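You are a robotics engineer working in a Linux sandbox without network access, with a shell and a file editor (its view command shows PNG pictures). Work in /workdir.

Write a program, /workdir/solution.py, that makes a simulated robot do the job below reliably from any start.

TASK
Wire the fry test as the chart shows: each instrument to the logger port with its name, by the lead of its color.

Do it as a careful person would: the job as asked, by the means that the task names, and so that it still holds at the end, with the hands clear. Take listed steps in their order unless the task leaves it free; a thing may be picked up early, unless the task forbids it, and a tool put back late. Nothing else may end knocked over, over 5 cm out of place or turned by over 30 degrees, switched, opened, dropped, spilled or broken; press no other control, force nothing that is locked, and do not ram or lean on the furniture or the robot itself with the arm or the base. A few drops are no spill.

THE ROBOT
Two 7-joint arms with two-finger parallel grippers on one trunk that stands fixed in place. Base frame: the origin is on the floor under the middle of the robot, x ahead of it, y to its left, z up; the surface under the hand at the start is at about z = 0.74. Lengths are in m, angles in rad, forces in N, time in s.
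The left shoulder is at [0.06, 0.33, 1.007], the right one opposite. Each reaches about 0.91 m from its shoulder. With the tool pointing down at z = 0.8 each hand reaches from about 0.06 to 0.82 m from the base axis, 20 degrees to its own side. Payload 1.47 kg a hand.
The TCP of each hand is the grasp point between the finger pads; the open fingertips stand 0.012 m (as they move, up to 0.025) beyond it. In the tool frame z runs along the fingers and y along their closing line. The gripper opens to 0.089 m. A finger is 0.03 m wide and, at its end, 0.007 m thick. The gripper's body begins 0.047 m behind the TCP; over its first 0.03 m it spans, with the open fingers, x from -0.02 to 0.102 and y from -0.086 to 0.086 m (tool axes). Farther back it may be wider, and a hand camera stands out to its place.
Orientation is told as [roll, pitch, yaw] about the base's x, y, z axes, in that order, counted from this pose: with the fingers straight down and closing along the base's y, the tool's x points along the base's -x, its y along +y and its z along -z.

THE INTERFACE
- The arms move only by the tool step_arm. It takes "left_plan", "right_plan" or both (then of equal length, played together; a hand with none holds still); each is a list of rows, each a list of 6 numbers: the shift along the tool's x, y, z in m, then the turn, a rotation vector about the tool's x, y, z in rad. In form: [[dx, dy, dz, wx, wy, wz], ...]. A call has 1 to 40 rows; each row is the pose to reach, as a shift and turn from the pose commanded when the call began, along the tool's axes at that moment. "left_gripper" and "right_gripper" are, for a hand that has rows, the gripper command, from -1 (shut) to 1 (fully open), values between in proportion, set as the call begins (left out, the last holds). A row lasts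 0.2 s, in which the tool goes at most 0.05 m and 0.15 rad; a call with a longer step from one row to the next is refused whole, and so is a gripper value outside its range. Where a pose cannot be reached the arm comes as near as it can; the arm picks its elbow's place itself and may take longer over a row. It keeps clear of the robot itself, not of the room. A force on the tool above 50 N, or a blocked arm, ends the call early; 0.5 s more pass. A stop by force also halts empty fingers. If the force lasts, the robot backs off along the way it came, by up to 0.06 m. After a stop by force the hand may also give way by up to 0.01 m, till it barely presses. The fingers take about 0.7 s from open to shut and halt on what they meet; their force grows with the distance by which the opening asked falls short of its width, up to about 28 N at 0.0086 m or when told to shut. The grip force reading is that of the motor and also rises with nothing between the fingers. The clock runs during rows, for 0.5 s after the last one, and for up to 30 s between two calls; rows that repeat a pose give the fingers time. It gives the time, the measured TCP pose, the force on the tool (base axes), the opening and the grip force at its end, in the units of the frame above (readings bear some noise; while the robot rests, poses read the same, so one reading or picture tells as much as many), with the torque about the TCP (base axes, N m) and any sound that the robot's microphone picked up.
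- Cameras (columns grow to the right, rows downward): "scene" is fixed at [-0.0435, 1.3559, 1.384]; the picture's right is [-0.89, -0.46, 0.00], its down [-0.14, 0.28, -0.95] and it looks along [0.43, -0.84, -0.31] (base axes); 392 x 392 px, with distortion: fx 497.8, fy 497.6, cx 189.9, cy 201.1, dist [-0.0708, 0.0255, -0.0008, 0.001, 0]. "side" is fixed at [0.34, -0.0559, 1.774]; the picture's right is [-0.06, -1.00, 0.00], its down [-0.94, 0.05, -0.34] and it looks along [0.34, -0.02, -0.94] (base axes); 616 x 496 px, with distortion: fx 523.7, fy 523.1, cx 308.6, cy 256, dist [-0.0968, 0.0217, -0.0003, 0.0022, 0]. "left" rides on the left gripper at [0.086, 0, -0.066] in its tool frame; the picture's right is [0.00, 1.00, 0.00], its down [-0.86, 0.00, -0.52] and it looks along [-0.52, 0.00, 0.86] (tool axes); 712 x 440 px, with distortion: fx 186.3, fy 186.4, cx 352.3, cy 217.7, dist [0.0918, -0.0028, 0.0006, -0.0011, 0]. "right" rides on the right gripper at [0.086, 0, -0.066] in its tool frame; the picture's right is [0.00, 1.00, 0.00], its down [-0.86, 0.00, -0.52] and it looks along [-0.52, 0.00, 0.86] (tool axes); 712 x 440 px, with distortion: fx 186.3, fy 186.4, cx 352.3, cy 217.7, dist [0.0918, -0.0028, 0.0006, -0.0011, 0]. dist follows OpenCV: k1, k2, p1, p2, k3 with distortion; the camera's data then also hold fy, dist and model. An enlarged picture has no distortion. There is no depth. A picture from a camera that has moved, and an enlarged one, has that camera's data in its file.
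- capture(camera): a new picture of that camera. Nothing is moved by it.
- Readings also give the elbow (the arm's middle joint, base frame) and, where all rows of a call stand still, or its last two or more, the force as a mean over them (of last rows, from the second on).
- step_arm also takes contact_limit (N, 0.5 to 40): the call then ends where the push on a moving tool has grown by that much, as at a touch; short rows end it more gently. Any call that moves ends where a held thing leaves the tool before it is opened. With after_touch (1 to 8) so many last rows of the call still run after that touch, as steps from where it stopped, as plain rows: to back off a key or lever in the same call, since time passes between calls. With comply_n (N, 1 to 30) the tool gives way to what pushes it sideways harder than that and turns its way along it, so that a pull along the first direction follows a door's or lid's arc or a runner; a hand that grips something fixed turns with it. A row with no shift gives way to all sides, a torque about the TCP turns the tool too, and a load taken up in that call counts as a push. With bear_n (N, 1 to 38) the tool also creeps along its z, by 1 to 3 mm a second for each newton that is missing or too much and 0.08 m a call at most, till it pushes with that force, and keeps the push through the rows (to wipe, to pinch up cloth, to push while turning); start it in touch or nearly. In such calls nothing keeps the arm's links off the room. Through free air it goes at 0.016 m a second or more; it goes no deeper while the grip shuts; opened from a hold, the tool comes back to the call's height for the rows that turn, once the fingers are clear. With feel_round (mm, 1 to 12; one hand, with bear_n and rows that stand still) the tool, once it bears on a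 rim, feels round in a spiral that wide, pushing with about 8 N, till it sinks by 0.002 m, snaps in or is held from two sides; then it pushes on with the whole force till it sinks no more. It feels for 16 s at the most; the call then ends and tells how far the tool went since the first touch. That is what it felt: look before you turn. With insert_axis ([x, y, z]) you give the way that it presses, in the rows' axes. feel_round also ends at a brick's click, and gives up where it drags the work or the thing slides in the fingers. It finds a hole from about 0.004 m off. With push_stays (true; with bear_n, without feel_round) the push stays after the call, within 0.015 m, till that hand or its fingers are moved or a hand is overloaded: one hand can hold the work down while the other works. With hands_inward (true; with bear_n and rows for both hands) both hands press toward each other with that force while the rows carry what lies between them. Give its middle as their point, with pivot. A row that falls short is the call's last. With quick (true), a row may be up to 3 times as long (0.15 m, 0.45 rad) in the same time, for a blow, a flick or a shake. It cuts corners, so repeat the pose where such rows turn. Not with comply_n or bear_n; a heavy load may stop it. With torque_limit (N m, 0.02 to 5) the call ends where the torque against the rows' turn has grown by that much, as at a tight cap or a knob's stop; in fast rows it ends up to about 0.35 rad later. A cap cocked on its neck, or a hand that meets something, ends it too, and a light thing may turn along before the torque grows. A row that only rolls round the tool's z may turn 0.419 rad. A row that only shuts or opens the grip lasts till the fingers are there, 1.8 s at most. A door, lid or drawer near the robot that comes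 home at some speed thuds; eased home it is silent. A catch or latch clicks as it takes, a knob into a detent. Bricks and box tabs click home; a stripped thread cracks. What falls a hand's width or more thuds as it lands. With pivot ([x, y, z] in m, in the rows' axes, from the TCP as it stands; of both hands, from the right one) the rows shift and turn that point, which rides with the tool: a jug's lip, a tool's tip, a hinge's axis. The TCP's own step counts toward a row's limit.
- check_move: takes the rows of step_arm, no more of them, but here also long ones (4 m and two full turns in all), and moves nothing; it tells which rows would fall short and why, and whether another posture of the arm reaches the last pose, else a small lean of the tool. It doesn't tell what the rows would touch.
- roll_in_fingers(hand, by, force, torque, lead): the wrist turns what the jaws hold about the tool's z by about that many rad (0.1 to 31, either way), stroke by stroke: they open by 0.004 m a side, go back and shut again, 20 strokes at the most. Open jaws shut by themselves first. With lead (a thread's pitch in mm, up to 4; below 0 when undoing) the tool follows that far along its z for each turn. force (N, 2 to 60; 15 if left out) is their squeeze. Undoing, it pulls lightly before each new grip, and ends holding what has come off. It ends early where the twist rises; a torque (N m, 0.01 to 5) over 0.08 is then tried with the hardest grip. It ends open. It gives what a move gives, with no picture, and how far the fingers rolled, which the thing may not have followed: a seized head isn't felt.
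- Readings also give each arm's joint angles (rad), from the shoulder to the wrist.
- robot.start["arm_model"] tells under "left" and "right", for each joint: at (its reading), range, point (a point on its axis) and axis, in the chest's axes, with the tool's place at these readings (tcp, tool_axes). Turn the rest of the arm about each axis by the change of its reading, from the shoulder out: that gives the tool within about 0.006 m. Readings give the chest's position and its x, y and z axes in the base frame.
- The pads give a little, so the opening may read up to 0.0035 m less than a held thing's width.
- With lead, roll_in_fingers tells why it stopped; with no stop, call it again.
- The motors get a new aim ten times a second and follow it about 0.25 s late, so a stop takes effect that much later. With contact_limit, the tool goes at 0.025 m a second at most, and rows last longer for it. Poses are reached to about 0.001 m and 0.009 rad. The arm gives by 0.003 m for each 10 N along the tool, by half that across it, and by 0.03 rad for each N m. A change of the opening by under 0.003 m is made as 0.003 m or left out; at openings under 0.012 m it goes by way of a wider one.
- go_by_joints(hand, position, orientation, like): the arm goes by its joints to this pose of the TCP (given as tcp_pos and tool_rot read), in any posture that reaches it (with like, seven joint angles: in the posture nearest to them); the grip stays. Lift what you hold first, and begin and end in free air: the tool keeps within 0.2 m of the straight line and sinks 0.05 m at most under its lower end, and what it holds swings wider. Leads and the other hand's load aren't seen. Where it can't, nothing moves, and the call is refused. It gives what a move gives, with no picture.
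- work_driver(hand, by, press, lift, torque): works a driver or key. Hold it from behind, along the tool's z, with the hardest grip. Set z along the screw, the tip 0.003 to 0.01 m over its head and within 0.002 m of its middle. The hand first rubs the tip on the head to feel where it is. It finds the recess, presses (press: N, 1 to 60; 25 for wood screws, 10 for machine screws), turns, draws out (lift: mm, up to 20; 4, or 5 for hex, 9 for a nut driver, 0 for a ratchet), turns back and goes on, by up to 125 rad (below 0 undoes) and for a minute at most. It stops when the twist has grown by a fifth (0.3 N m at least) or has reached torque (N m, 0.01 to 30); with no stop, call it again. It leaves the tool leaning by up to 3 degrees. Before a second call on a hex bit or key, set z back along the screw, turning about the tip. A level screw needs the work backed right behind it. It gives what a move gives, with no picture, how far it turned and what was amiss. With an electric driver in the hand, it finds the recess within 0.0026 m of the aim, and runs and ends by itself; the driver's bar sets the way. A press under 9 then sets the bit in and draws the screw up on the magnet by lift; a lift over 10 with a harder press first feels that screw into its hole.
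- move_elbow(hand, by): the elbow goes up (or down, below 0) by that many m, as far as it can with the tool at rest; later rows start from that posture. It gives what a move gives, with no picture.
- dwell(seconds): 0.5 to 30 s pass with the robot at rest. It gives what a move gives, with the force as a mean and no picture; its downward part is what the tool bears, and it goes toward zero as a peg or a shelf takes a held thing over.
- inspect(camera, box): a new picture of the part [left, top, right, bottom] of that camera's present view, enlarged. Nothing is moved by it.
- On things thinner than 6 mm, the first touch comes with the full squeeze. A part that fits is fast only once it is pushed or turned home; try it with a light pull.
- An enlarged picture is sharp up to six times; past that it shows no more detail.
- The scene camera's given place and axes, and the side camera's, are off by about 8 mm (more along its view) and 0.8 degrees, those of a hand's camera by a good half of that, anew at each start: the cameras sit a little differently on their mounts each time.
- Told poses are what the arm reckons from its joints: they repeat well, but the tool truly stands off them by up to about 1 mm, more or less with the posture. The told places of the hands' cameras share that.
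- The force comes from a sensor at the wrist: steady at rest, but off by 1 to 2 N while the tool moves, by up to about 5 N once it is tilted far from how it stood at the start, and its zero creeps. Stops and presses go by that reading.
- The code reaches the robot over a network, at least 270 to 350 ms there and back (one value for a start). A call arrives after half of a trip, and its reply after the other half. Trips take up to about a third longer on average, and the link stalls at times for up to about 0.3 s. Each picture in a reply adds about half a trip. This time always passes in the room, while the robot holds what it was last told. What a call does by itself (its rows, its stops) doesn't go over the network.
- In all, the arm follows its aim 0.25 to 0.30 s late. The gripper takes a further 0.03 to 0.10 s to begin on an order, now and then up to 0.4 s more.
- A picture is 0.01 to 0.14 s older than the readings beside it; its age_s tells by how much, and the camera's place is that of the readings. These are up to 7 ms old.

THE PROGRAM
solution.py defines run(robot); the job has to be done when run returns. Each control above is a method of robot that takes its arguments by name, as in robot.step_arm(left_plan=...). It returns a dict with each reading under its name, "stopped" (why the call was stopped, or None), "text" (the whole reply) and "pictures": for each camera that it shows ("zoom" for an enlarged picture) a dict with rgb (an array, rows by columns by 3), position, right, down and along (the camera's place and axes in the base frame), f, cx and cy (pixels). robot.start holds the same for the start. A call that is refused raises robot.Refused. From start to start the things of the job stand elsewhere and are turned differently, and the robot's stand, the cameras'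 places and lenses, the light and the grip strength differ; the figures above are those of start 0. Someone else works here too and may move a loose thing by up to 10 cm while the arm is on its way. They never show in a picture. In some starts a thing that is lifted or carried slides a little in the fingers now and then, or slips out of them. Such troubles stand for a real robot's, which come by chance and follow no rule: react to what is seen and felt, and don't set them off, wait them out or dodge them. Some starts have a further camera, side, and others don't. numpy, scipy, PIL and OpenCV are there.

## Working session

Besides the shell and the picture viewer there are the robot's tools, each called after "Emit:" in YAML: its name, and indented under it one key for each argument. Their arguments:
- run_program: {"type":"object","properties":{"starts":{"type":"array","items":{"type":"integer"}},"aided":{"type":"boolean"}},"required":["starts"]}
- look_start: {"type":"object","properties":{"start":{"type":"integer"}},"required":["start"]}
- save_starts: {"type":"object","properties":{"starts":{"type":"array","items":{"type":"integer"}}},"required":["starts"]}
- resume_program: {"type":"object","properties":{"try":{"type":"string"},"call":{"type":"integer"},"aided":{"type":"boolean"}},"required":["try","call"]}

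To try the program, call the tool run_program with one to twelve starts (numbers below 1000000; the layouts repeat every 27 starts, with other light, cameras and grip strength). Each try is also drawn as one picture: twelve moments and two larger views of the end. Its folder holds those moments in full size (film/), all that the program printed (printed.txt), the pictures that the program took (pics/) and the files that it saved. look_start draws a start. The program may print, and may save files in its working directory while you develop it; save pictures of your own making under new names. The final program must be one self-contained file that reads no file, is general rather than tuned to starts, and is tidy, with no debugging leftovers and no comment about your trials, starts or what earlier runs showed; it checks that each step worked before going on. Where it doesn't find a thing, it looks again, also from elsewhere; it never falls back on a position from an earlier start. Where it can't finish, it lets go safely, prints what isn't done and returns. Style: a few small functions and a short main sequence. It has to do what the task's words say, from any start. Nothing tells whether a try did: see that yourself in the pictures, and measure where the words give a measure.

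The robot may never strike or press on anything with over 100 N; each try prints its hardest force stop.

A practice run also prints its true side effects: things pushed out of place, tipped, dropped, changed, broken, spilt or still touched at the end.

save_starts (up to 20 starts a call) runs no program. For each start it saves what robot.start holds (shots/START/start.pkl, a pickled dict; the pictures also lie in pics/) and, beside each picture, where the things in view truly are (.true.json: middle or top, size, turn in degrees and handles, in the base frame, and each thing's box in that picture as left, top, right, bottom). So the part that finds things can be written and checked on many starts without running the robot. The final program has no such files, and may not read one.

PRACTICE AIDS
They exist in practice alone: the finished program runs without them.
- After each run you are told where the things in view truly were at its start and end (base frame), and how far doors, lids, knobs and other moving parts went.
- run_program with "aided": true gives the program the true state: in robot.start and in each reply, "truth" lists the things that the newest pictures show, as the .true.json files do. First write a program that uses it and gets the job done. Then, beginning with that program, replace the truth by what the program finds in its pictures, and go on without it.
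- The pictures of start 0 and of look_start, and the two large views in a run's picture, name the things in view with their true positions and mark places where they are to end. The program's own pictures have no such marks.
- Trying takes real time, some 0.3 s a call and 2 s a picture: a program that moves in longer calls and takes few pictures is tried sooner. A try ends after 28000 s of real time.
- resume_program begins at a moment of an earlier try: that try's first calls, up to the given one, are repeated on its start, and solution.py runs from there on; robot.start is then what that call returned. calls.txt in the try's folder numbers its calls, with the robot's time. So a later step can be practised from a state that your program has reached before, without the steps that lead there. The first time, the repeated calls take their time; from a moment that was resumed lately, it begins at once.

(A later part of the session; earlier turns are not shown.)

Emit:
run_program:
  starts: [8101,8102,8105,8107,8111,8113,8114,8115,8116]

```text
start 8101: the program ran to its end; ended at 786 s after 437 calls; force stops 0; side effects: none; picture: runs/022_start8101/film.png
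truly, at the start (base frame, m): yellow lead middle [0.565, 0.258, 0.743]; yellow plug middle [0.624, 0.423, 0.746], turned -82.0 degrees; yellow plug middle [0.669, 0.116, 0.746], turned -82.0 degrees; red lead middle [0.649, 0.338, 0.743]; red plug middle [0.745, 0.414, 0.746], turned -116.0 degrees; red plug middle [0.65, 0.215, 0.746], turned -116.0 degrees; green lead middle [0.605, -0.16, 0.743]; green plug middle [0.664, -0.048, 0.746], turned -92.0 degrees; green plug middle [0.654, -0.278, 0.746], turned -92.0 degrees; white lead middle [0.535, -0.154, 0.743]; white plug middle [0.626, 0.001, 0.745], turned -94.0 degrees; white plug middle [0.602, -0.32, 0.745], turned -94.0 degrees; blue lead middle [0.524, -0.142, 0.743]; blue plug middle [0.646, 0.059, 0.745], turned -94.0 degrees; blue plug middle [0.617, -0.358, 0.745], turned -94.0 degrees
truly, at the end (base frame, m): yellow lead middle [0.588, 0.235, 0.756]; yellow plug middle [0.702, 0.32, 0.776], turned -90.0 degrees; yellow plug middle [0.703, 0.154, 0.776], turned -90.0 degrees; red lead middle [0.621, 0.171, 0.764]; red plug middle [0.703, 0.235, 0.776], turned -90.0 degrees; red plug middle [0.703, 0.112, 0.776], turned -89.0 degrees; green lead middle [0.624, -0.011, 0.766]; green plug middle [0.703, 0.07, 0.776], turned -91.0 degrees; green plug middle [0.703, -0.095, 0.776], turned -90.0 degrees; white lead middle [0.591, -0.08, 0.757]; white plug middle [0.7, 0.028, 0.776], turned -90.0 degrees; white plug middle [0.7, -0.185, 0.776], turned -90.0 degrees; blue lead middle [0.556, -0.152, 0.753]; blue plug middle [0.7, -0.014, 0.776], turned -90.0 degrees; blue plug middle [0.7, -0.275, 0.776], turned -90.0 degrees; wiring chart middle [0.979, 0.117, 0.873], turned -84.0 degrees

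start 8102: the program ran to its end; ended at 919 s after 518 calls; force stops 0; side effects: none; picture: runs/022_start8102/film.png
truly, at the start (base frame, m): yellow lead middle [0.502, 0.224, 0.743]; yellow plug middle [0.606, 0.365, 0.746], turned -98.0 degrees; yellow plug middle [0.561, 0.058, 0.746], turned -98.0 degrees; red lead middle [0.568, 0.186, 0.743]; red plug middle [0.611, 0.301, 0.746], turned -85.0 degrees; red plug middle [0.632, 0.082, 0.746], turned -85.0 degrees; green lead middle [0.567, -0.183, 0.744]; green plug middle [0.624, -0.072, 0.746], turned -93.0 degrees; green plug middle [0.625, -0.288, 0.747], turned -80.0 degrees; white lead middle [0.568, -0.185, 0.744]; white plug middle [0.637, -0.033, 0.745], turned -95.0 degrees; white plug middle [0.656, -0.353, 0.745], turned -98.0 degrees; blue lead middle [0.467, -0.195, 0.705]; blue plug middle [0.561, 0.014, 0.747], turned -84.0 degrees; blue plug middle [0.566, -0.4, 0.747], turned -95.0 degrees
truly, at the end (base frame, m): yellow lead middle [0.589, 0.183, 0.758]; yellow plug middle [0.703, 0.27, 0.776], turned -90.0 degrees; yellow plug middle [0.703, 0.104, 0.776], turned -89.0 degrees; red lead middle [0.628, 0.138, 0.76]; red plug middle [0.703, 0.185, 0.776], turned -90.0 degrees; red plug middle [0.703, 0.062, 0.776], turned -90.0 degrees; green lead middle [0.63, -0.073, 0.764]; green plug middle [0.703, 0.02, 0.776], turned -91.0 degrees; green plug middle [0.703, -0.145, 0.776], turned -89.0 degrees; white lead middle [0.61, -0.152, 0.757]; white plug middle [0.7, -0.022, 0.776], turned -90.0 degrees; white plug middle [0.7, -0.235, 0.776], turned -89.0 degrees; blue lead middle [0.558, -0.193, 0.752]; blue plug middle [0.7, -0.064, 0.776], turned -90.0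 degrees; blue plug middle [0.7, -0.325, 0.776], turned -90.0 degrees

start 8105: the program ran to its end; ended at 921 s after 492 calls; force stops 1, the hardest at 50 N; side effects: none; picture: runs/022_start8105/film.png
truly, at the start (base frame, m): yellow lead middle [0.546, 0.141, 0.743]; yellow plug middle [0.582, 0.313, 0.746], turned -74.0 degrees; yellow plug middle [0.668, 0.015, 0.746], turned -74.0 degrees; red lead middle [0.602, 0.22, 0.743]; red plug middle [0.666, 0.325, 0.746], turned -96.0 degrees; red plug middle [0.644, 0.106, 0.746], turned -96.0 degrees; green lead middle [0.588, -0.264, 0.743]; green plug middle [0.616, -0.14, 0.746], turned -78.0 degrees; green plug middle [0.665, -0.365, 0.746], turned -78.0 degrees; white lead middle [0.566, -0.259, 0.743]; white plug middle [0.633, -0.092, 0.745], turned -86.0 degrees; white plug middle [0.658, -0.413, 0.745], turned -86.0 degrees; blue lead middle [0.527, -0.241, 0.743]; blue plug middle [0.632, -0.031, 0.745], turned -89.0 degrees; blue plug middle [0.636, -0.449, 0.745], turned -89.0 degrees
truly, at the end (base frame, m): yellow lead middle [0.588, 0.136, 0.757]; yellow plug middle [0.703, 0.22, 0.777], turned -90.0 degrees; yellow plug middle [0.702, 0.054, 0.776], turned -90.0 degrees; red lead middle [0.621, 0.071, 0.764]; red plug middle [0.703, 0.135, 0.776], turned -90.0 degrees; red plug middle [0.703, 0.012, 0.776], turned -89.0 degrees; green lead middle [0.624, -0.111, 0.766]; green plug middle [0.703, -0.03, 0.776], turned -90.0 degrees; green plug middle [0.703, -0.195, 0.776], turned -90.0 degrees; white lead middle [0.591, -0.182, 0.757]; white plug middle [0.7, -0.072, 0.776], turned -90.0 degrees; white plug middle [0.7, -0.285, 0.776], turned -90.0 degrees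; blue lead middle [0.556, -0.252, 0.753]; blue plug middle [0.7, -0.114, 0.776], turned -90.0 degrees; blue plug middle [0.7, -0.375, 0.776], turned -90.0 degrees

start 8107: the program ran to its end; ended at 885 s after 492 calls; force stops 0; side effects: none; picture: runs/022_start8107/film.png
truly, at the start (base frame, m): yellow lead middle [0.551, 0.343, 0.743]; yellow plug middle [0.659, 0.481, 0.746], turned -100.0 degrees; yellow plug middle [0.604, 0.176, 0.746], turned -100.0 degrees; red lead middle [0.591, 0.322, 0.743]; red plug middle [0.641, 0.434, 0.746], turned -88.0 degrees; red plug middle [0.648, 0.214, 0.746], turned -88.0 degrees; green lead middle [0.596, -0.114, 0.743]; green plug middle [0.644, 0.004, 0.746], turned -87.0 degrees; green plug middle [0.656, -0.226, 0.746], turned -87.0 degrees; white lead middle [0.562, -0.125, 0.743]; white plug middle [0.606, 0.049, 0.745], turned -78.0 degrees; white plug middle [0.672, -0.266, 0.745], turned -78.0 degrees; blue lead middle [0.478, -0.093, 0.708]; blue plug middle [0.564, 0.119, 0.747], turned -81.0 degrees; blue plug middle [0.585, -0.294, 0.747], turned -92.0 degrees
truly, at the end (base frame, m): yellow lead middle [0.589, 0.285, 0.757]; yellow plug middle [0.703, 0.37, 0.776], turned -90.0 degrees; yellow plug middle [0.703, 0.204, 0.776], turned -90.0 degrees; red lead middle [0.621, 0.221, 0.764]; red plug middle [0.703, 0.285, 0.776], turned -91.0 degrees; red plug middle [0.703, 0.162, 0.776], turned -89.0 degrees; green lead middle [0.624, 0.039, 0.764]; green plug middle [0.703, 0.12, 0.776], turned -91.0 degrees; green plug middle [0.702, -0.045, 0.775], turned -89.0 degrees; white lead middle [0.591, -0.028, 0.756]; white plug middle [0.7, 0.078, 0.776], turned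 -90.0 degrees; white plug middle [0.7, -0.135, 0.776], turned -90.0 degrees; blue lead middle [0.555, -0.092, 0.752]; blue plug middle [0.7, 0.036, 0.776], turned -90.0 degrees; blue plug middle [0.7, -0.225, 0.776], turned -90.0 degrees

start 8111: the program ran to its end; ended at 879 s after 470 calls; force stops 0; side effects: none; picture: runs/022_start8111/film.png
truly, at the start (base frame, m): yellow lead middle [0.485, 0.238, 0.737]; yellow plug middle [0.559, 0.398, 0.746], turned -86.0 degrees; yellow plug middle [0.576, 0.088, 0.746], turned -87.0 degrees; red lead middle [0.635, 0.377, 0.743]; red plug middle [0.717, 0.467, 0.746], turned -106.0 degrees; red plug middle [0.656, 0.256, 0.746], turned -106.0 degrees; green lead middle [0.577, -0.115, 0.743]; green plug middle [0.62, 0.005, 0.746], turned -85.0 degrees; green plug middle [0.64, -0.225, 0.746], turned -85.0 degrees; white lead middle [0.569, -0.126, 0.743]; white plug middle [0.622, 0.046, 0.745], turned -81.0 degrees; white plug middle [0.673, -0.272, 0.745], turned -81.0 degrees; blue lead middle [0.461, -0.067, 0.704]; blue plug middle [0.567, 0.127, 0.748], turned -92.0 degrees; blue plug middle [0.543, -0.289, 0.746], turned -104.0 degrees
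truly, at the end (base frame, m): yellow lead middle [0.637, 0.222, 0.77]; yellow plug middle [0.703, 0.37, 0.776], turned -89.0 degrees; yellow plug middle [0.703, 0.204, 0.776], turned -89.0 degrees; red lead middle [0.623, 0.222, 0.758]; red plug middle [0.703, 0.285, 0.776], turned -91.0 degrees; red plug middle [0.703, 0.162, 0.776], turned -90.0 degrees; green lead middle [0.631, 0.027, 0.76]; green plug middle [0.703, 0.12, 0.776], turned -91.0 degrees; green plug middle [0.703, -0.045, 0.776], turned -89.0 degrees; white lead middle [0.592, -0.027, 0.754]; white plug middle [0.7, 0.078, 0.775], turned -90.0 degrees; white plug middle [0.7, -0.135, 0.776], turned -90.0 degrees; blue lead middle [0.585, -0.042, 0.756]; blue plug middle [0.7, 0.036, 0.776], turned -91.0 degrees; blue plug middle [0.7, -0.225, 0.776], turned -90.0 degrees

start 8113: the program ran to its end; ended at 1138 s after 639 calls; force stops 0; side effects: none; picture: runs/022_start8113/film.png
truly, at the start (base frame, m): yellow lead middle [0.584, 0.187, 0.743]; yellow plug middle [0.688, 0.328, 0.746], turned -99.0 degrees; yellow plug middle [0.642, 0.021, 0.746], turned -98.0 degrees; red lead middle [0.599, 0.177, 0.743]; red plug middle [0.646, 0.291, 0.746], turned -86.0 degrees; red plug middle [0.661, 0.071, 0.746], turned -86.0 degrees; green lead middle [0.589, -0.242, 0.743]; green plug middle [0.649, -0.13, 0.746], turned -93.0 degrees; green plug middle [0.636, -0.36, 0.746], turned -93.0 degrees; white lead middle [0.53, -0.229, 0.743]; white plug middle [0.624, -0.076, 0.745], turned -95.0 degrees; white plug middle [0.594, -0.397, 0.745], turned -95.0 degrees; blue lead middle [0.476, -0.224, 0.706]; blue plug middle [0.574, -0.016, 0.748], turned -82.0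 degrees; blue plug middle [0.572, -0.43, 0.748], turned -96.0 degrees
truly, at the end (base frame, m): yellow lead middle [0.588, 0.137, 0.756]; yellow plug middle [0.703, 0.22, 0.776], turned -90.0 degrees; yellow plug middle [0.703, 0.054, 0.775], turned -90.0 degrees; red lead middle [0.621, 0.072, 0.764]; red plug middle [0.703, 0.135, 0.776], turned -90.0 degrees; red plug middle [0.703, 0.012, 0.776], turned -90.0 degrees; green lead middle [0.624, -0.111, 0.766]; green plug middle [0.703, -0.03, 0.776], turned -91.0 degrees; green plug middle [0.703, -0.195, 0.776], turned -90.0 degrees; white lead middle [0.591, -0.177, 0.756]; white plug middle [0.7, -0.072, 0.776], turned -90.0 degrees; white plug middle [0.7, -0.285, 0.776], turned -90.0 degrees; blue lead middle [0.556, -0.239, 0.752]; blue plug middle [0.7, -0.113, 0.776], turned -91.0 degrees; blue plug middle [0.7, -0.375, 0.776], turned -90.0 degrees

start 8114: the program ran to its end; ended at 905 s after 505 calls; force stops 0; side effects: none; picture: runs/022_start8114/film.png
truly, at the start (base frame, m): yellow lead middle [0.54, 0.262, 0.743]; yellow plug middle [0.594, 0.429, 0.746], turned -80.0 degrees; yellow plug middle [0.648, 0.123, 0.746], turned -80.0 degrees; red lead middle [0.616, 0.314, 0.743]; red plug middle [0.667, 0.426, 0.746], turned -88.0 degrees; red plug middle [0.673, 0.206, 0.746], turned -88.0 degrees; green lead middle [0.59, -0.156, 0.743]; green plug middle [0.651, -0.044, 0.746], turned -94.0 degrees; green plug middle [0.637, -0.274, 0.746], turned -94.0 degrees; white lead middle [0.555, -0.149, 0.743]; white plug middle [0.636, 0.011, 0.745], turned -91.0 degrees; white plug middle [0.632, -0.311, 0.745], turned -91.0 degrees; blue lead middle [0.501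, -0.146, 0.742]; blue plug middle [0.591, 0.071, 0.745], turned -85.0 degrees; blue plug middle [0.625, -0.346, 0.745], turned -85.0 degrees
truly, at the end (base frame, m): yellow lead middle [0.589, 0.237, 0.757]; yellow plug middle [0.703, 0.32, 0.776], turned -90.0 degrees; yellow plug middle [0.703, 0.154, 0.776], turned -90.0 degrees; red lead middle [0.621, 0.172, 0.764]; red plug middle [0.703, 0.235, 0.776], turned -91.0 degrees; red plug middle [0.703, 0.112, 0.776], turned -90.0 degrees; green lead middle [0.624, -0.011, 0.766]; green plug middle [0.703, 0.07, 0.776], turned -91.0 degrees; green plug middle [0.703, -0.095, 0.776], turned -90.0 degrees; white lead middle [0.591, -0.079, 0.757]; white plug middle [0.7, 0.028, 0.776], turned -90.0 degrees; white plug middle [0.7, -0.185, 0.776], turned -90.0 degrees; blue lead middle [0.556, -0.151, 0.753]; blue plug middle [0.7, -0.014, 0.776], turned -90.0 degrees; blue plug middle [0.7, -0.275, 0.776], turned -90.0 degrees

start 8115: the program ran to its end; ended at 879 s after 468 calls; force stops 0; side effects: none; picture: runs/022_start8115/film.png
truly, at the start (base frame, m): yellow lead middle [0.553, 0.206, 0.743]; yellow plug middle [0.638, 0.36, 0.746], turned -91.0 degrees; yellow plug middle [0.634, 0.05, 0.746], turned -91.0 degrees; red lead middle [0.603, 0.194, 0.743]; red plug middle [0.661, 0.302, 0.746], turned -92.0 degrees; red plug middle [0.653, 0.082, 0.746], turned -92.0 degrees; green lead middle [0.605, -0.197, 0.743]; green plug middle [0.66, -0.082, 0.746], turned -90.0 degrees; green plug middle [0.659, -0.312, 0.746], turned -90.0 degrees; white lead middle [0.566, -0.206, 0.743]; white plug middle [0.62, -0.035, 0.745], turned -82.0 degrees; white plug middle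 [0.668, -0.354, 0.745], turned -82.0 degrees; blue lead middle [0.539, -0.203, 0.743]; blue plug middle [0.628, 0.014, 0.745], turned -85.0 degrees; blue plug middle [0.663, -0.402, 0.745], turned -85.0 degrees
truly, at the end (base frame, m): yellow lead middle [0.589, 0.183, 0.758]; yellow plug middle [0.703, 0.27, 0.776], turned -90.0 degrees; yellow plug middle [0.703, 0.104, 0.776], turned -90.0 degrees; red lead middle [0.623, 0.122, 0.759]; red plug middle [0.703, 0.185, 0.776], turned -90.0 degrees; red plug middle [0.703, 0.062, 0.776], turned -89.0 degrees; green lead middle [0.624, -0.061, 0.766]; green plug middle [0.703, 0.02, 0.776], turned -90.0 degrees; green plug middle [0.703, -0.145, 0.776], turned -90.0 degrees; white lead middle [0.591, -0.132, 0.757]; white plug middle [0.7, -0.022, 0.776], turned -90.0 degrees; white plug middle [0.7, -0.235, 0.776], turned -90.0 degrees; blue lead middle [0.556, -0.202, 0.753]; blue plug middle [0.7, -0.064, 0.776], turned -90.0 degrees; blue plug middle [0.7, -0.325, 0.776], turned -90.0 degrees

start 8116: the program ran to its end; ended at 1062 s after 588 calls; force stops 0; side effects: none; picture: runs/022_start8116/film.png
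truly, at the start (base frame, m): yellow lead middle [0.551, 0.179, 0.743]; yellow plug middle [0.649, 0.325, 0.746], turned -96.0 degrees; yellow plug middle [0.617, 0.017, 0.746], turned -96.0 degrees; red lead middle [0.586, 0.183, 0.743]; red plug middle [0.673, 0.269, 0.746], turned -109.0 degrees; red plug middle [0.6, 0.062, 0.746], turned -109.0 degrees; green lead middle [0.558, -0.248, 0.743]; green plug middle [0.597, -0.127, 0.746], turned -83.0 degrees; green plug middle [0.625, -0.355, 0.746], turned -83.0 degrees; white lead middle [0.54, -0.224, 0.744]; white plug middle [0.666, -0.091, 0.745], turned -102.0 degrees; white plug middle [0.58, -0.398, 0.746], turned -104.0 degrees; blue lead middle [0.555, -0.238, 0.743]; blue plug middle [0.667, -0.032, 0.745], turned -90.0 degrees; blue plug middle [0.657, -0.45, 0.745], turned -92.0 degrees
truly, at the end (base frame, m): yellow lead middle [0.588, 0.137, 0.756]; yellow plug middle [0.703, 0.22, 0.776], turned -90.0 degrees; yellow plug middle [0.703, 0.054, 0.775], turned -90.0 degrees; red lead middle [0.621, 0.072, 0.764]; red plug middle [0.703, 0.135, 0.776], turned -90.0 degrees; red plug middle [0.703, 0.012, 0.776], turned -89.0 degrees; green lead middle [0.624, -0.111, 0.766]; green plug middle [0.703, -0.03, 0.776], turned -91.0 degrees; green plug middle [0.703, -0.195, 0.776], turned -90.0 degrees; white lead middle [0.591, -0.178, 0.756]; white plug middle [0.7, -0.072, 0.776], turned -90.0 degrees; white plug middle [0.7, -0.285, 0.776], turned -90.0 degrees; blue lead middle [0.557, -0.243, 0.753]; blue plug middle [0.7, -0.114, 0.776], turned -90.0 degrees; blue plug middle [0.7, -0.375, 0.776], turned -90.0 degrees
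```

```bash
cd /workdir; python3 sm.py 022; grep -n "stopped" runs/022_start8105/log.txt | grep -i -v "touch\|contact_limit" | head
```

```text
8101: y16 bp w15 b16 R17 g21 R20 G16 W16 Y14 <349: FAULT short yellow 0.0> B17 | seats 0.7 0.3 0.6 0.2 0.4 0.7 0.5 0.6 0.7 -0.8 (10)
8102: r21 y17 Gp w17 b6 <178: FAULT short blue 0.006> G15 R19 Y19 G18 W14 B24 B39 <422: doesn't go further in> B20 | seats -0.3 -0.3 0.2 -0.2 -1. 0.1 0.1 0.1 0.4 0.7 (14)
8105: y18 <50: FAULT short yellow 0.0> Gp w20 b22 r12 G13 G13 R18 W18 Y39 <348: the fingers reach the > B20 Y38 | seats 0.4 0.2 0.2 -0.1 -0.7 0.1 0.6 -0.8 0.8 0.9 (10)
8107: rp y22 R20 gp w19 b11 g21 G6 <276: FAULT short green 0.00> R15 W23 Y12 B11 g15 | seats 0.8 0.3 -0.2 0.5 -0. 0.6 0.5 0.8 0.7 1. (13)
8111: r13 gp w21 g19 bp y23 b17 R22 G18 W18 Y21 B12 | seats 0.5 0. 0.4 -0.1 -0.9 0.2 0.1 0.4 0.4 0.6 (10)
8113: Gp w10 rp y5 <125: FAULT short yellow 0.0> r18 bx316 G13 G18 R17 Wx438 <351: has shifted between th> Y12 W22 B14 y23 w46 | seats 3.2 1.5 0.6 -1. -1.8 -1.1 -0.4 -0.6 -0.6 0. (23)
8114: y14 <50: FAULT short yellow 0.0> gp w20 b15 g17 Yp r12 R23 G20 W13 Y14 B23 y19 | seats 0.8 0.4 0.7 0.6 -0.1 0.6 0.5 0.6 0.4 0.7 (18)
8115: gp w13 b18 yp r34 y17 g19 G15 R20 W13 Y19 B23 | seats 0.6 0.3 0.3 -0. -0.3 0.3 0.2 0.5 0.4 1.6 (10)
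8116: Gp w20 rp y5 <162: FAULT short yellow 0.0> Yp r18 Wp b14 G12 G20 R21 W13 Y34 B21 y26 | seats 0. 0. 0.5 0.2 -0.1 0.8 0.4 -0. 0.4 0.5 (18)
544:377 711.1 step_arm left_plan=5 [0.6957, 0.2194, 0.8017] [0.002, -0.23, 0.0] [-3.0, 0.0, 0.2] 0.0128 {'stopped': 'stopped in row 5 (left hand): the force on the tool passed its limit at 50 N (the readings are from after the stop); the commanded pose is now the measured one', 'stops so far': '1, the hardest at 50 N', 'stopped in row 5 (left hand)': 'the force on the tool passed its limit at 50 N (the readings are from after the stop); the commanded pose is now the measured one'}
```

```bash
cd /workdir; grep -n "^--\|^##" runs/022_start8105/log.txt | awk -F: '$1>470 && $1<720' | grep -v "steps\|loose" | cut -c1-150 | sed -n 1,200p | awk '/DO yellow/{f=1} f' | head -70; grep "^##" runs/022_start8105/log.txt
```

```text
493:-- DO yellow [0.581  0.3157 0.7465] plug [0.7159 0.2196 0.7762] 0.0 left
496:-- look [ 0.5  0.  -0.2  1.1 -0.6 -0.2] 1.0
499:-- look [-0.3 -0.   0.4 -0.3 -0.   0.1] 1.0
502:-- down [-0.2  0.1  0.1  0.2 -0.  -0.1] [0.  0.3 0.5]
507:-- slid [ 4.3 -0.2 -1.5 -0.3 -3.9  0.1] 1.0
508:-- in hand [ 4.3 -0.2 -1.5 -0.3 -3.9  0.1] 1.0
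509:-- hole [0.    0.334 0.336]
513:-- push [4.  1.3 0.9] [ 0.  -0.3  0.2] [0. 0. 0.] False
515:-- push [5.4 0.6 0.7] [-2.5 -0.4 -1.6] [0. 0. 0.] False
517:-- push [ 6.2  0.  -0.6] [-4.5 -0.5 -1.7] [-0.   0.3  0. ] False
519:-- push [ 8.6  0.  -0.9] [-5.7 -0.8 -1.1] [ 0.   0.1 -0.1] False
521:-- push [10.1 -0.2 -1.1] [-8.6 -0.4 -0.1] [ 0.   0.2 -0.2] False
523:-- push [11.4 -0.3 -1.4] [-8.1 -0.3 -1.4] [ 0.1  0.3 -0.2] False
525:-- push [12.5 -0.1 -1.2] [-12.   -0.2  -1.3] [ 0.2 -0.1  0.2] False
527:-- push [12.5 -0.2 -1.2] [-18.7   1.4   1.2] [-0.1  0.3  0.1] False
529:-- push [12.5 -0.2 -1.2] [-23.7   1.3   3.1] [-0.   0.3  0.1] False
531:-- push [12.6 -0.2 -1.2] [-28.7   1.8   2.9] [0.3 0.3 0.1] False
533:-- push [12.6 -0.3 -1.3] [-32.5   1.6   3.1] [ 0.1  0.3 -0.1] False
535:-- push [12.7 -0.3 -1.4] [-37.   2.   3.] [-0.2  0.5 -0.2] False
537:-- push [13.2 -0.2 -1.3] [-38.7   2.4   3. ] [-0.1  0.8 -0.2] False
539:-- push [14.  -0.5 -1.7] [-39.    2.1   3.8] [ 0.1  0.6 -0.1] False
541:-- push [15.4 -0.2 -1.9] [-36.8   1.3   1.3] [-0.1  0.5 -0. ] False
543:-- push [15.6 -0.1 -2. ] [-37.4   1.8   1.6] [-0.   0.1  0.1] False
545:-- push [20.7 -0.4 -1.7] [-2.9 -0.4  0.1] [ 0.3  0.2 -0.3] False
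551:## yellow lead: the fingers reach the instrument before the plug is home
567:-- DO blue [ 0.6365 -0.4495  0.7454] plug [ 0.7154 -0.3751  0.7761] -0.0 right
570:-- look [ 0.3 -1.1 -0.2 -1.   1.4 -1.6] 1.0
573:-- look [-0.4  0.   0.5  0.2  0.5 -0.1] 1.0
576:-- down [-0.1 -0.2  0.7  0.  -0.  -0.2] [-0.1  0.   0. ]
581:-- slid [ 1.5  0.   0.2 -0.2 -2.8 -0. ] 0.86
582:-- in hand [ 0.1 -0.1  0.1 -0.3 -0.1 -0.1] 1.0
583:-- hole [ 0.     -0.3221 -0.1218]
587:-- push [ 1.7 -0.4  0.7] [-5.9 -0.5  2. ] [0. 0. 0.] False
589:-- push [ 2.6 -0.2  0.6] [-10.2  -0.4   2. ] [ 0.   0.2 -0. ] False
591:-- push [ 3.6 -0.4  0.5] [-12.5   0.4   1.7] [0.3 0.5 0.1] False
593:-- push [ 4.4 -0.3  0.6] [-16.4   0.1   2.4] [-0.1  0.3  0.3] False
595:-- push [ 4.6 -0.3  0.6] [-20.1   0.2   2.4] [ 0.2  0.6 -0. ] False
597:-- push [ 9.1 -0.2  0.6] [-13.    0.4  -1.3] [-0.2  0.3  0. ] True
599:-- push [ 9.2 -0.2  0.6] [-18.4   0.1   1.1] [ 0.2 -0.1 -0.4] False
616:-- DO yellow [0.5775 0.3161 0.7464] plug [0.7159 0.2196 0.7762] 0.0 left
619:-- look [ 0.3 -0.2 -0.2  0.5 -0.8 -0.1] 1.0
622:-- look [-0.6  0.   1.   0.2 -0.1  0.1] 1.0
625:-- down [ 0.2  0.2  0.3 -0.2 -0.1 -0.2] [0.2 0.1 0.6]
630:-- slid [ 3.9 -0.4 -1.3 -0.1 -2.7  0.1] 1.0
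631:-- in hand [ 3.9 -0.4 -1.3 -0.1 -2.7  0.1] 1.0
632:-- hole [ 0.     -0.0496  0.2246]
636:-- push [ 3.3 -0.1  0.6] [-0.2 -0.6  0.2] [0. 0. 0.] False
638:-- push [ 5.1 -0.1  0.4] [-2.9  0.  -1.2] [0. 0. 0.] False
640:-- push [ 7.  -0.2 -0.4] [-3.2 -0.5 -1.9] [0.1 0.3 0. ] False
642:-- push [ 8.1 -0.3 -0.4] [-6.5  0.  -0.9] [0.1 0.4 0. ] False
644:-- push [10.5 -0.3 -0.7] [-6.5  0.  -1.3] [ 0.1  0.3 -0.1] False
646:-- push [11.7 -0.2 -0.7] [-8.7  0.1 -1.1] [-0.2 -0.1 -0. ] False
648:-- push [12.4 -0.1 -0.8] [-11.9   0.3   0.1] [-0.2  0.2 -0. ] False
650:-- push [13.3 -0.3 -0.6] [-17.3   1.2   2.3] [ 0.4  0.2 -0.1] False
652:-- push [13.6 -0.4 -0.7] [-21.4   1.6   2.4] [ 0.4  0.4 -0.1] False
654:-- push [13.6 -0.4 -0.7] [-25.8   1.4   1.6] [-0.2  0.3  0.2] False
656:-- push [13.6 -0.4 -0.7] [-31.5   2.1   2.7] [-0.2  0.3  0.1] False
658:-- push [13.8 -0.4 -0.9] [-35.1   2.    3. ] [0.2 0.3 0.1] False
660:-- push [14.  -0.3 -0.9] [-37.1   2.2   2.8] [0.2 0.6 0.1] False
662:-- push [14.6 -0.4 -1. ] [-38.    1.8   2.6] [-0.1  0.6 -0. ] False
664:-- push [19.2 -0.5 -1.1] [-33.3   0.3  -2.5] [-0.1  0.5 -0.2] True
666:-- push [19.2 -0.5 -1.2] [-35.6   1.3  -0.1] [-0.4 -0.1 -0.3] False
674:-- seat blue [ 0.4 -0.5 -0.1  0.   0.8 -0.1] 0.91
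678:-- seat white [ 0.2  0.   0.6  0.9 -0.1  0.1] 0.94
682:-- seat green [ 0.2  0.1 -0.3  0.4  0.2 -0.1] 0.67
686:-- seat blue [-0.1  0.2  0.4  0.3 -0.3 -0.1] 0.87
690:-- seat white [-0.7  0.1  0.8  0.3 -0.8 -0.1] 1.0
694:-- seat green [ 0.1 -0.1 -0.1  0.3 -0.1 -0.7] 0.89
698:-- seat red [ 0.6  0.1 -0.3 -1.1 -0.8  0.9] 0.98
702:-- seat yellow [-0.8  0.  -0.2 -0.6 -0.1  0.5] 0.91
## FAULT short yellow 0.001
## yellow lead: the fingers reach the instrument before the plug is home
```

```bash
cd /workdir; grep -n "^--\|^##" runs/022_start8113/log.txt | grep -v "steps\|loose\|-- look\|-- down" | cut -c1-120 | awk '/DO blue/{f=1} f' | grep -v "push \[ *[-0-9. ]*\] \[ *-\?[0-9]\.[0-9] " | head -130
```

```text
253:-- DO blue [ 0.5763 -0.013   0.7471] plug [ 0.7172 -0.1136  0.7759] -0.0 right
267:-- slid [ 0.1  2.3 -0.   4.5 -0.4  0.2] 1.0
268:-- in hand [-0.   2.3  0.1  4.5 -0.2  0.2] 1.0
269:-- hole [0. 0. 0.]
275:-- push [ 1.2 -0.1  0.2] [-10.3  -0.6   1.5] [-0.   0.4  0. ] False
277:-- push [ 1.4 -0.1  0.2] [-14.6  -1.9   2.3] [-0.2  0.5 -0.2] False
282:-- slid [ 0.2 -0.3 -0.4 -0.  -0.4  0.2] 1.0
283:-- in hand [-0.  -0.3 -0.3 -0.  -0.1  0.2] 1.0
284:-- hole [0. 0. 0.]
290:-- push [ 1.5 -1.2  1.3] [-11.4  -1.    3. ] [-0.1  0.4 -0. ] False
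292:-- push [ 1.5 -1.2  1.2] [-15.9  -2.1   3.6] [-0.2  0.7 -0.1] False
297:-- slid [ 0.9 -0.5 -0.5 -0.3 -0.5  0. ] 1.0
298:-- in hand [ 0.1 -0.3 -0.1 -0.1  0.   0. ] 1.0
299:-- hole [0.     1.2835 2.6997]
309:-- push [5.9 1.6 3.8] [-12.   -1.7   1.4] [ 0.2  0.5 -0. ] False
311:-- push [6.7 2.  3.7] [-14.   -2.1   0.6] [-0.1 -0.  -0. ] False
313:-- push [10.4  1.7  3.7] [-11.   -0.8  -0.3] [-0.2  0.4 -0. ] True
315:-- push [10.5  1.8  3.7] [-14.7  -1.2   0. ] [0.1 0.2 0. ] False
332:-- DO green [ 0.6617 -0.1471  0.7464] plug [ 0.7178 -0.0296  0.7761] 0.0 right
346:-- slid [ 1.9  1.8  0.1 -0.6  0.2 -0.2] 1.0
347:-- in hand [ 0.1  1.7  0.9 -1.5  0.1 -0.2] 0.96
348:-- hole [0.     1.5489 2.4686]
353:-- push [0.3 1.7 3.1] [-10.   -2.3   3.8] [0. 0. 0.] False
359:-- push [7.6 2.4 4.1] [-8.  -0.5  1.7] [0.2 0.1 0.2] False
363:-- push [9.1 2.4 4.1] [-13.   -1.4   1.5] [-0.1  0.  -0.1] False
365:-- push [11.7  2.4  4.4] [-12.7  -0.8   0.3] [-0.1  0.3 -0.1] True
367:-- push [13.2  2.1  4.4] [-12.8  -0.5  -0.7] [0.1 0.3 0.1] False
384:-- DO green [ 0.6269 -0.2699  0.7467] plug [ 0.716  -0.1946  0.7761] 0.0 right
398:-- slid [ 1.9  2.   0.1  0.6  0.2 -0.1] 1.0
399:-- in hand [ 0.2  2.   0.9  1.2  0.4 -0.2] 1.0
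400:-- hole [0.     1.1494 2.6864]
404:-- push [3.2 1.5 3.5] [-2.   1.3  0.6] [0. 0. 0.] False
414:-- push [10.2  2.   3.7] [-11.2   0.2   0.9] [-0.1  0.2  0.4] False
416:-- push [12.3  1.6  3.7] [-11.7   0.    0.2] [-0.2  0.5 -0.1] False
418:-- push [14.7  1.5  3.6] [-11.8   0.1   0.4] [-0.1  0.5 -0. ] True
420:-- push [14.8  1.6  3.7] [-18.1  -0.4   1.8] [ 0.1 -0.2  0. ] False
437:-- DO red [0.6426 0.2427 0.7465] plug [0.7171 0.1348 0.7768] -0.0 left
453:-- slid [ 3.  -0.  -0.9 -1.2 -2.8 -0.3] 1.0
454:-- in hand [ 0.   0.1  0.3 -2.  -0.2 -0.4] 0.83
455:-- hole [ 0.      0.48   -0.0316]
467:-- push [ 9.5  0.5 -0.2] [-10.1   0.7   0.4] [ 0.1  0.2 -0.1] False
469:-- push [10.1  0.3 -0.1] [-13.2   1.1   0.6] [ 0.2  0.3 -0. ] False
471:-- push [13.1  0.4 -0.2] [-11.8   1.    0.1] [0.  0.5 0.5] False
473:-- push [14.5  0.4  0. ] [-11.9   0.9   0. ] [ 0.1  0.1 -0.1] True
475:-- push [14.7  0.4 -0.1] [-16.6   0.9   0.4] [ 0.1  0.2 -0.1] False
492:-- DO white [ 0.5929 -0.3944  0.7474] plug [ 0.7144 -0.2842  0.7771] 0.0 right
509:-- slid [ 0.3  2.   1.5  0.3 -1.6  0.1] 0.9
510:-- in hand [-0.1  2.   1.6  0.3 -0.9  0.1] 0.87
511:-- hole [0.     0.0939 2.2789]
517:-- push [ 2.  -0.7  2.5] [-10.    0.2   2.4] [0.  0.5 0. ] False
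519:-- push [ 1.9 -0.7  2.5] [-15.9   0.    3.7] [-0.1  0.6 -0.1] False
524:-- slid [ 0.4 -0.4 -1.1 -0.2  1.5 -0.2] 1.0
525:-- in hand [ 0.2 -0.3 -1.  -0.1  1.2  0. ] 1.0
526:-- hole [0.    0.016 2.091]
534:-- push [ 2.3 -1.4  3.3] [-13.5  -0.9   3.6] [-0.1  0.6 -0. ] False
536:-- push [ 2.3 -1.4  3.3] [-17.8  -0.4   3.9] [ 0.1  0.7 -0.2] False
538:-- push [ 2.3 -1.5  3.2] [-22.1  -0.3   4.2] [0.1 0.2 0.1] False
540:-- push [ 2.3 -1.4  3.2] [-25.2  -1.1   3.2] [0.  0.7 0.1] False
542:-- push [ 2.4 -1.3  3.2] [-28.9  -0.5   3.7] [-0.2  0.5  0.1] False
544:-- push [ 2.3 -1.3  3.2] [-33.6  -0.6   3.6] [-0.2  0.7 -0.2] False
546:-- push [ 2.9 -1.1  3.2] [-36.4  -0.6   3.2] [0.3 0.7 0.1] False
548:-- push [ 3.4 -1.   3.3] [-37.   -0.5   3.8] [-0.1  0.   0.1] False
550:-- push [ 3.7 -0.9  3.3] [-38.1  -0.5   4.7] [-0.1  0.3  0.1] False
552:-- push [ 3.9 -1.   3.1] [-38.3   0.    4.8] [-0.1  0.4 -0.1] False
554:-- push [ 5.  -0.9  3. ] [-38.   -0.1   4.2] [ 0.1  0.3 -0.3] False
556:-- push [ 5.  -0.9  3. ] [-38.3  -0.5   4.7] [0.1 0.1 0.1] False
558:-- push [ 5.7 -0.8  2.9] [-38.5  -0.1   4.8] [-0.1  0.4  0.1] False
565:-- slid [-0.2 -0.3 -1.7 -1.5 -1.3 -0.2] 1.0
566:-- in hand [-0.2 -0.3 -1.8 -1.4 -0.9 -0.2] 1.0
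567:-- hole [ 0.     -0.0395  2.1467]
575:-- push [5.7 0.6 4.3] [-8.  -0.2  1.8] [0.  0.2 0. ] False
577:-- push [5.7 0.6 4.3] [-13.9  -0.3   3.1] [-0.1  0.2  0.1] False
579:-- push [5.7 0.6 4.3] [-18.6  -0.5   3.3] [ 0.2  0.2 -0.1] False
581:-- push [5.7 0.6 4.2] [-20.9  -0.9   2.7] [ 0.2  0.7 -0.1] False
583:-- push [5.7 0.6 4.2] [-26.6  -0.7   4.3] [-0.2  0.4  0. ] False
585:-- push [5.8 0.5 4.1] [-29.9  -1.7   3.3] [0.  0.8 0.3] False
587:-- push [5.7 0.5 4.2] [-33.7  -1.1   4.1] [-0.2  0.4 -0. ] False
589:-- push [6.  0.4 3.9] [-37.4  -1.4   3.9] [-0.2  0.7  0.1] False
591:-- push [6.2 0.5 3.8] [-36.7  -1.1   3. ] [ 0.2  0.4 -0.1] False
593:-- push [6.4 0.5 3.9] [-37.3  -1.    3.5] [0.2 0.2 0.1] False
595:-- push [7.1 0.5 3.1] [-37.6  -0.6   3.9] [0.1 0.2 0.1] False
597:-- push [7.1 0.5 3. ] [-38.   -1.3   4.1] [-0.4  0.4  0. ] False
599:-- push [7.7 0.5 2.9] [-37.4  -1.4   3.5] [-0.1  0.5 -0. ] False
601:-- push [8.1 0.3 3. ] [-38.2  -0.9   4.6] [ 0.1  0.2 -0.1] False
608:-- slid [-4.7  0.4  2.8  0.7 -4.3 -0.1] 0.86
609:-- in hand [-4.7  0.4  2.8  0.7 -4.3 -0.1] 0.86
610:-- hole [ 0.     -0.0066  1.8753]
614:## white lead: the plug has shifted between the fingers
630:-- DO yellow [0.6881 0.3282 0.7464] plug [0.7163 0.2195 0.7773] 0.0 left
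644:-- slid [ 1.2 -0.5 -0.3 -1.2 -0.9 -0.2] 1.0
645:-- in hand [ 0.1 -0.4  0.1 -2.7 -0.1 -0.3] 0.9
646:-- hole [ 0.      0.2481 -0.7345]
662:-- push [14.9  0.  -0.8] [-9.   0.2 -0.6] [ 0.3 -0.  -0.4] True
664:-- push [15.5 -0.  -0.9] [-11.7   0.5   0.2] [0.  0.4 0.1] False
681:-- DO white [ 0.5934 -0.394   0.7468] plug [ 0.7144 -0.2842  0.7771] 0.0 right
695:-- slid [ 0.7  1.7  0.5 -1.4  0.3 -0.3] 1.0
696:-- in hand [ 0.2  1.7  0.7 -1.3  0.5 -0.2] 1.0
697:-- hole [0.     0.0417 2.1048]
707:-- push [5.5 0.4 1.9] [-12.   -0.6   1.7] [-0.1  0.4 -0. ] False
709:-- push [6.5 0.5 1.9] [-15.9  -0.6   2.4] [0.2 0.3 0.1] False
711:-- push [7.5 0.6 2. ] [-17.1   0.    1.5] [-0.3  0.4  0.1] False
713:-- push [7.5 0.7 2.1] [-21.   -0.1   2.3] [ 0.1  0.1 -0. ] False
715:-- push [11.7  0.8  2.1] [-17.   -0.4  -0.1] [ 0.   0.4 -0.1] True
717:-- push [11.8  0.8  2.2] [-21.8   0.1   1.2] [-0.1  0.2 -0. ] False
734:-- DO blue [ 0.5704 -0.4298  0.7466] plug [ 0.7124 -0.3724  0.778 ] 0.0 right
748:-- slid [ 1.6  1.9  0.   0.4 -1.1 -0. ] 1.0
749:-- in hand [ 0.1  2.1  0.7  0.5 -0.   0.1] 1.0
750:-- hole [ 0.     -2.2063  1.3542]
762:-- push [ 9.1 -1.5  0.9] [-12.1   0.5   1.4] [-0.   0.3  0.1] False
764:-- push [ 9.7 -1.6  0.8] [-14.1   0.8   0.9] [-0.   0.3  0.1] False
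766:-- push [13.8 -1.6  0.8] [-10.1   0.5  -2.1] [-0.   0.1  0.2] True
774:-- seat blue [ 4.  -1.9 -0.6 -0.4  0.6 -0.6] 0.91
778:-- seat white [ 2.1 -0.3  0.9 -0.1 -1.2 -0.5] 0.91
782:-- seat green [ 1.3  0.7  0.2 -0.8 -0.4 -0.3] 0.85
786:-- seat blue [-0.6  1.2  1.7 -0.6 -1.9 -1.7] 0.87
790:-- seat white [-1.   1.1  1.9 -0.5 -2.1 -1.1] 0.91
794:-- seat green [-0.7  1.1  0.6  0.9 -0.8 -1.2] 0.85
798:-- seat red [-0.3 -1.4 -0.4  0.9 -0.   0.4] 0.89
802:-- seat yellow [-6.8 -1.3 -1.4  1.1 -0.4  0. ] 0.94
805:-- DO yellow [0.6951 0.053  0.7753] plug [0.7169 0.0543 0.7768] -0.0 left
817:-- push [ 8.8 -1.4 -0.9] [-14.6   6.    6. ] [0. 0. 0.] False
819:-- push [ 9.2 -1.2 -0.9] [-15.5   4.6   3.8] [0.4 0.6 0.1] False
821:-- push [ 9.7 -1.2 -0.8] [-18.4   4.5   2.3] [ 0.3  0.6 -0.5] False
823:-- push [10.4 -1.3 -0.9] [-21.5   4.4   1.6] [-0.1  0.6 -0. ] False
825:-- push [13.4 -1.2 -0.4] [-20.2   3.1   0.5] [0.1 0.4 0.2] True
827:-- push [13.7 -1.3 -0.4] [-23.1   3.9   0.7] [-0.4  0.3 -0.2] False
835:-- seat blue [ 2.9 -2.5 -1.4 -0.3  1.3 -0.5] 0.87
839:-- seat white [ 1.4 -0.4 -0.3 -0.1  0.  -0.4] 0.94
843:-- seat green [ 0.7  0.3 -0.  -0.9 -0.5 -0.2] 0.85
847:-- seat blue [-1.1  0.7  1.1 -0.4 -1.2 -1.7] 0.85
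```

```bash
cd /workdir; cat t_replay.py; cat rec.py; cat mkvis.sh; cat t_hi.py; ls runs | sed 's/_start.*//' | uniq -c | tail -12
```

```text
# t_replay.py run... : planner's first choice on every recorded state, against what was done
import vis,sys,pickle,os,re,glob
from vis import *
from rec import load
from mos import arms_of,surveys
from multiprocessing import Pool
def states(run,s):
    f=f'/tmp/st_{run}_{s}.pkl'
    if os.path.exists(f): return pickle.load(open(f,'rb'))
    o,cal=load(run,s); arms=arms_of(cal); does=[];n=0
    for l in open(f'runs/{run}_start{s}/log.txt'):
        if l[0].isdigit(): n=int(l.split()[0])
        if l.startswith('-- DO'):
            v=[float(x) for x in re.findall(r'-?\d+\.\d*',l)]; does.append([n,l.split()[2],'park' in l,v[1],v[4],True])
        if l.startswith('##') and 'lead:' in l: does[-1][-1]=False
    bench=Bench([Socket(c,Pose(p,np.eye(3))) for c,p in zip(cal[0],cal[1])]); out=[]
    for k,i in enumerate(surveys(o)[2:]):
        views=[View(o[i+j][2]['pictures']['zoom'],arms[o[i+j][1]['camera']]) for j in range(4)]
        table=TableMap(views,bench); jobs=open_jobs(table,bench); table.views=None
        d=[d for d in does if i<d[0]<i+30][:1]
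        out.append(pickle.dumps((k,table,jobs,bench,d)))
        for _,c,park,y,gy,ok in d:
            j=min((j for j in jobs if j.plug.colour==c),key=lambda j:abs(j.plug.middle[1]-y),default=None)
            if not j: continue
            if park: j.socket.shifts+=1
            elif ok: j.socket.filled=True
            if not ok: j.socket.setbacks+=1
    pickle.dump(out,open(f,'wb')); return out
def refresh(jobs,table,bench):
    out=[]; bench.__init__(bench.sockets)
    for j in jobs:
        c=j.plug.colour; far=([o.plug for o in jobs if o.plug.colour==c and o is not j]+[s for s in bench.sockets if s.colour==c and s is not j.socket])[0].pose
        out.append(Job(j.plug,j.socket,table.leg(c,j.plug.pose),far.at(AHEAD*-table.leg(c,far))))
    return out
def work(a):
    res=[]
    for st in states(*a):
        k,table,jobs,bench,d=pickle.loads(st)
        if not jobs or not d: continue
        jobs=refresh(jobs,table,bench)
        j=ranked_steps(jobs,table,bench)[0]; _,c,park,y,gy,ok=d[0]
        U=lambda c,s:c[0] if s in bench.ports else c[0].upper()
        was=min((o for o in jobs if o.plug.colour==c),key=lambda o:abs(o.plug.middle[1]-y),default=j)
        a1,a2=U(c,was.socket)+'p'*park+'!'*(not ok),U(j.plug.colour,j.socket)+'p'*bool(j.place)
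        res.append(a1 if a1.strip('!')==a2 else f'{a1}>{a2}')
    return f'{int(a[1])%27:2d} {a[0]}: '+' '.join(res)
if __name__=='__main__':
    A=[(r,d.split('start')[1]) for r in sys.argv[1:] for d in sorted(glob.glob(f'runs/{r}_start*'))]
    with Pool(os.cpu_count()) as p:
        for l in sorted(p.map(work,A)): print(l)
import pickle,glob,cv2,numpy as np,sys
def load(run,start):
    out=[]
    with open(glob.glob(f'/workdir/runs/{run}_start{start}/rec.pkl')[0],'rb') as f:
        while True:
            try: out.append(pickle.load(f))
            except Exception: break
    cal=[o for o in out if o[0]=='cal']
    return [o for o in out if o[0]!='cal'], (cal[0][2] if cal else None)
def sheet(ims,cols=3,w=534,name='v/a.png'):
    h=w*440//712
    T=[]
    for tag,im in ims:
        im=cv2.resize(np.ascontiguousarray(np.clip(im,0,255).astype(np.uint8)[:,:,::-1]),(w,h),interpolation=cv2.INTER_AREA); cv2.putText(im,str(tag),(4,18),0,.6,(0,255,255),2); T.append(im)
    while len(T)%cols: T.append(T[0]*0)
    cv2.imwrite('/workdir/'+name,np.vstack([np.hstack(T[i:i+cols]) for i in range(0,len(T),cols)]))
if __name__=='__main__':
    ims=[]
    for spec in sys.argv[2:]:
        s,idx=spec.split(':'); o,_=load(sys.argv[1],s)
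        for part in idx.split(','):
            a,b=(part.split('-')*2)[:2]
            ims+=[(f'{s}:{i}',list(o[i][2]['pictures'].values())[0]['rgb']) for i in range(int(a),int(b)+1) if o[i][0] in('inspect','capture')]
    sheet(ims,cols=3 if len(ims)>4 else 2,w=480 if len(ims)>4 else 712)
cd /workdir; cat src/[a-j]_*.py > vis.py
cat >> vis.py <<'F'
def log(*a): VERBOSE and print(*a)
VERBOSE = False
def fmt(s): return np.r_[s[:3]*1e3,np.degrees(s[3:])].round(1)
F
import glob,re,sys,numpy as np
for run in sys.argv[2:]:
  for d in sorted(glob.glob(f'runs/{run}_start*')):
    cur=None;P=[]
    for l in open(d+'/log.txt'):
        if l.startswith('-- DO'): do=l.split()[2][0]+' '+l.split()[-1][0]+' '+re.findall(r'-?\d+\.\d*',l)[4][:5]
        if l.startswith('-- in hand'): ih=l[11:].strip()
        if l.startswith('-- hole'): cur=[do,ih,[]]; P.append(cur)
        if l.startswith('-- push') and cur: cur[2].append([float(x) for x in re.findall(r'-?\d+\.\d*',l)]+['True' in l])
    for do,ih,F in P:
        F=np.array(F)
        if len(F) and -F[:,3].min()>float(sys.argv[1]):
            k=np.argmax(F[:,-1]) if F[:,-1].any() else -1
            print(d[5:],do,re.sub(' +',' ',ih),'click' ,k,'of',len(F)); print('    ',' '.join(f'{f[0]:.1f}:{-f[3]:.0f},{f[4]:.0f},{f[5]:.0f}' for f in F))
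     10 011
      1 012
      1 013
     12 014
     12 015
      1 016
      1 017
      1 018
      8 019
      9 020
      9 021
      9 022
```

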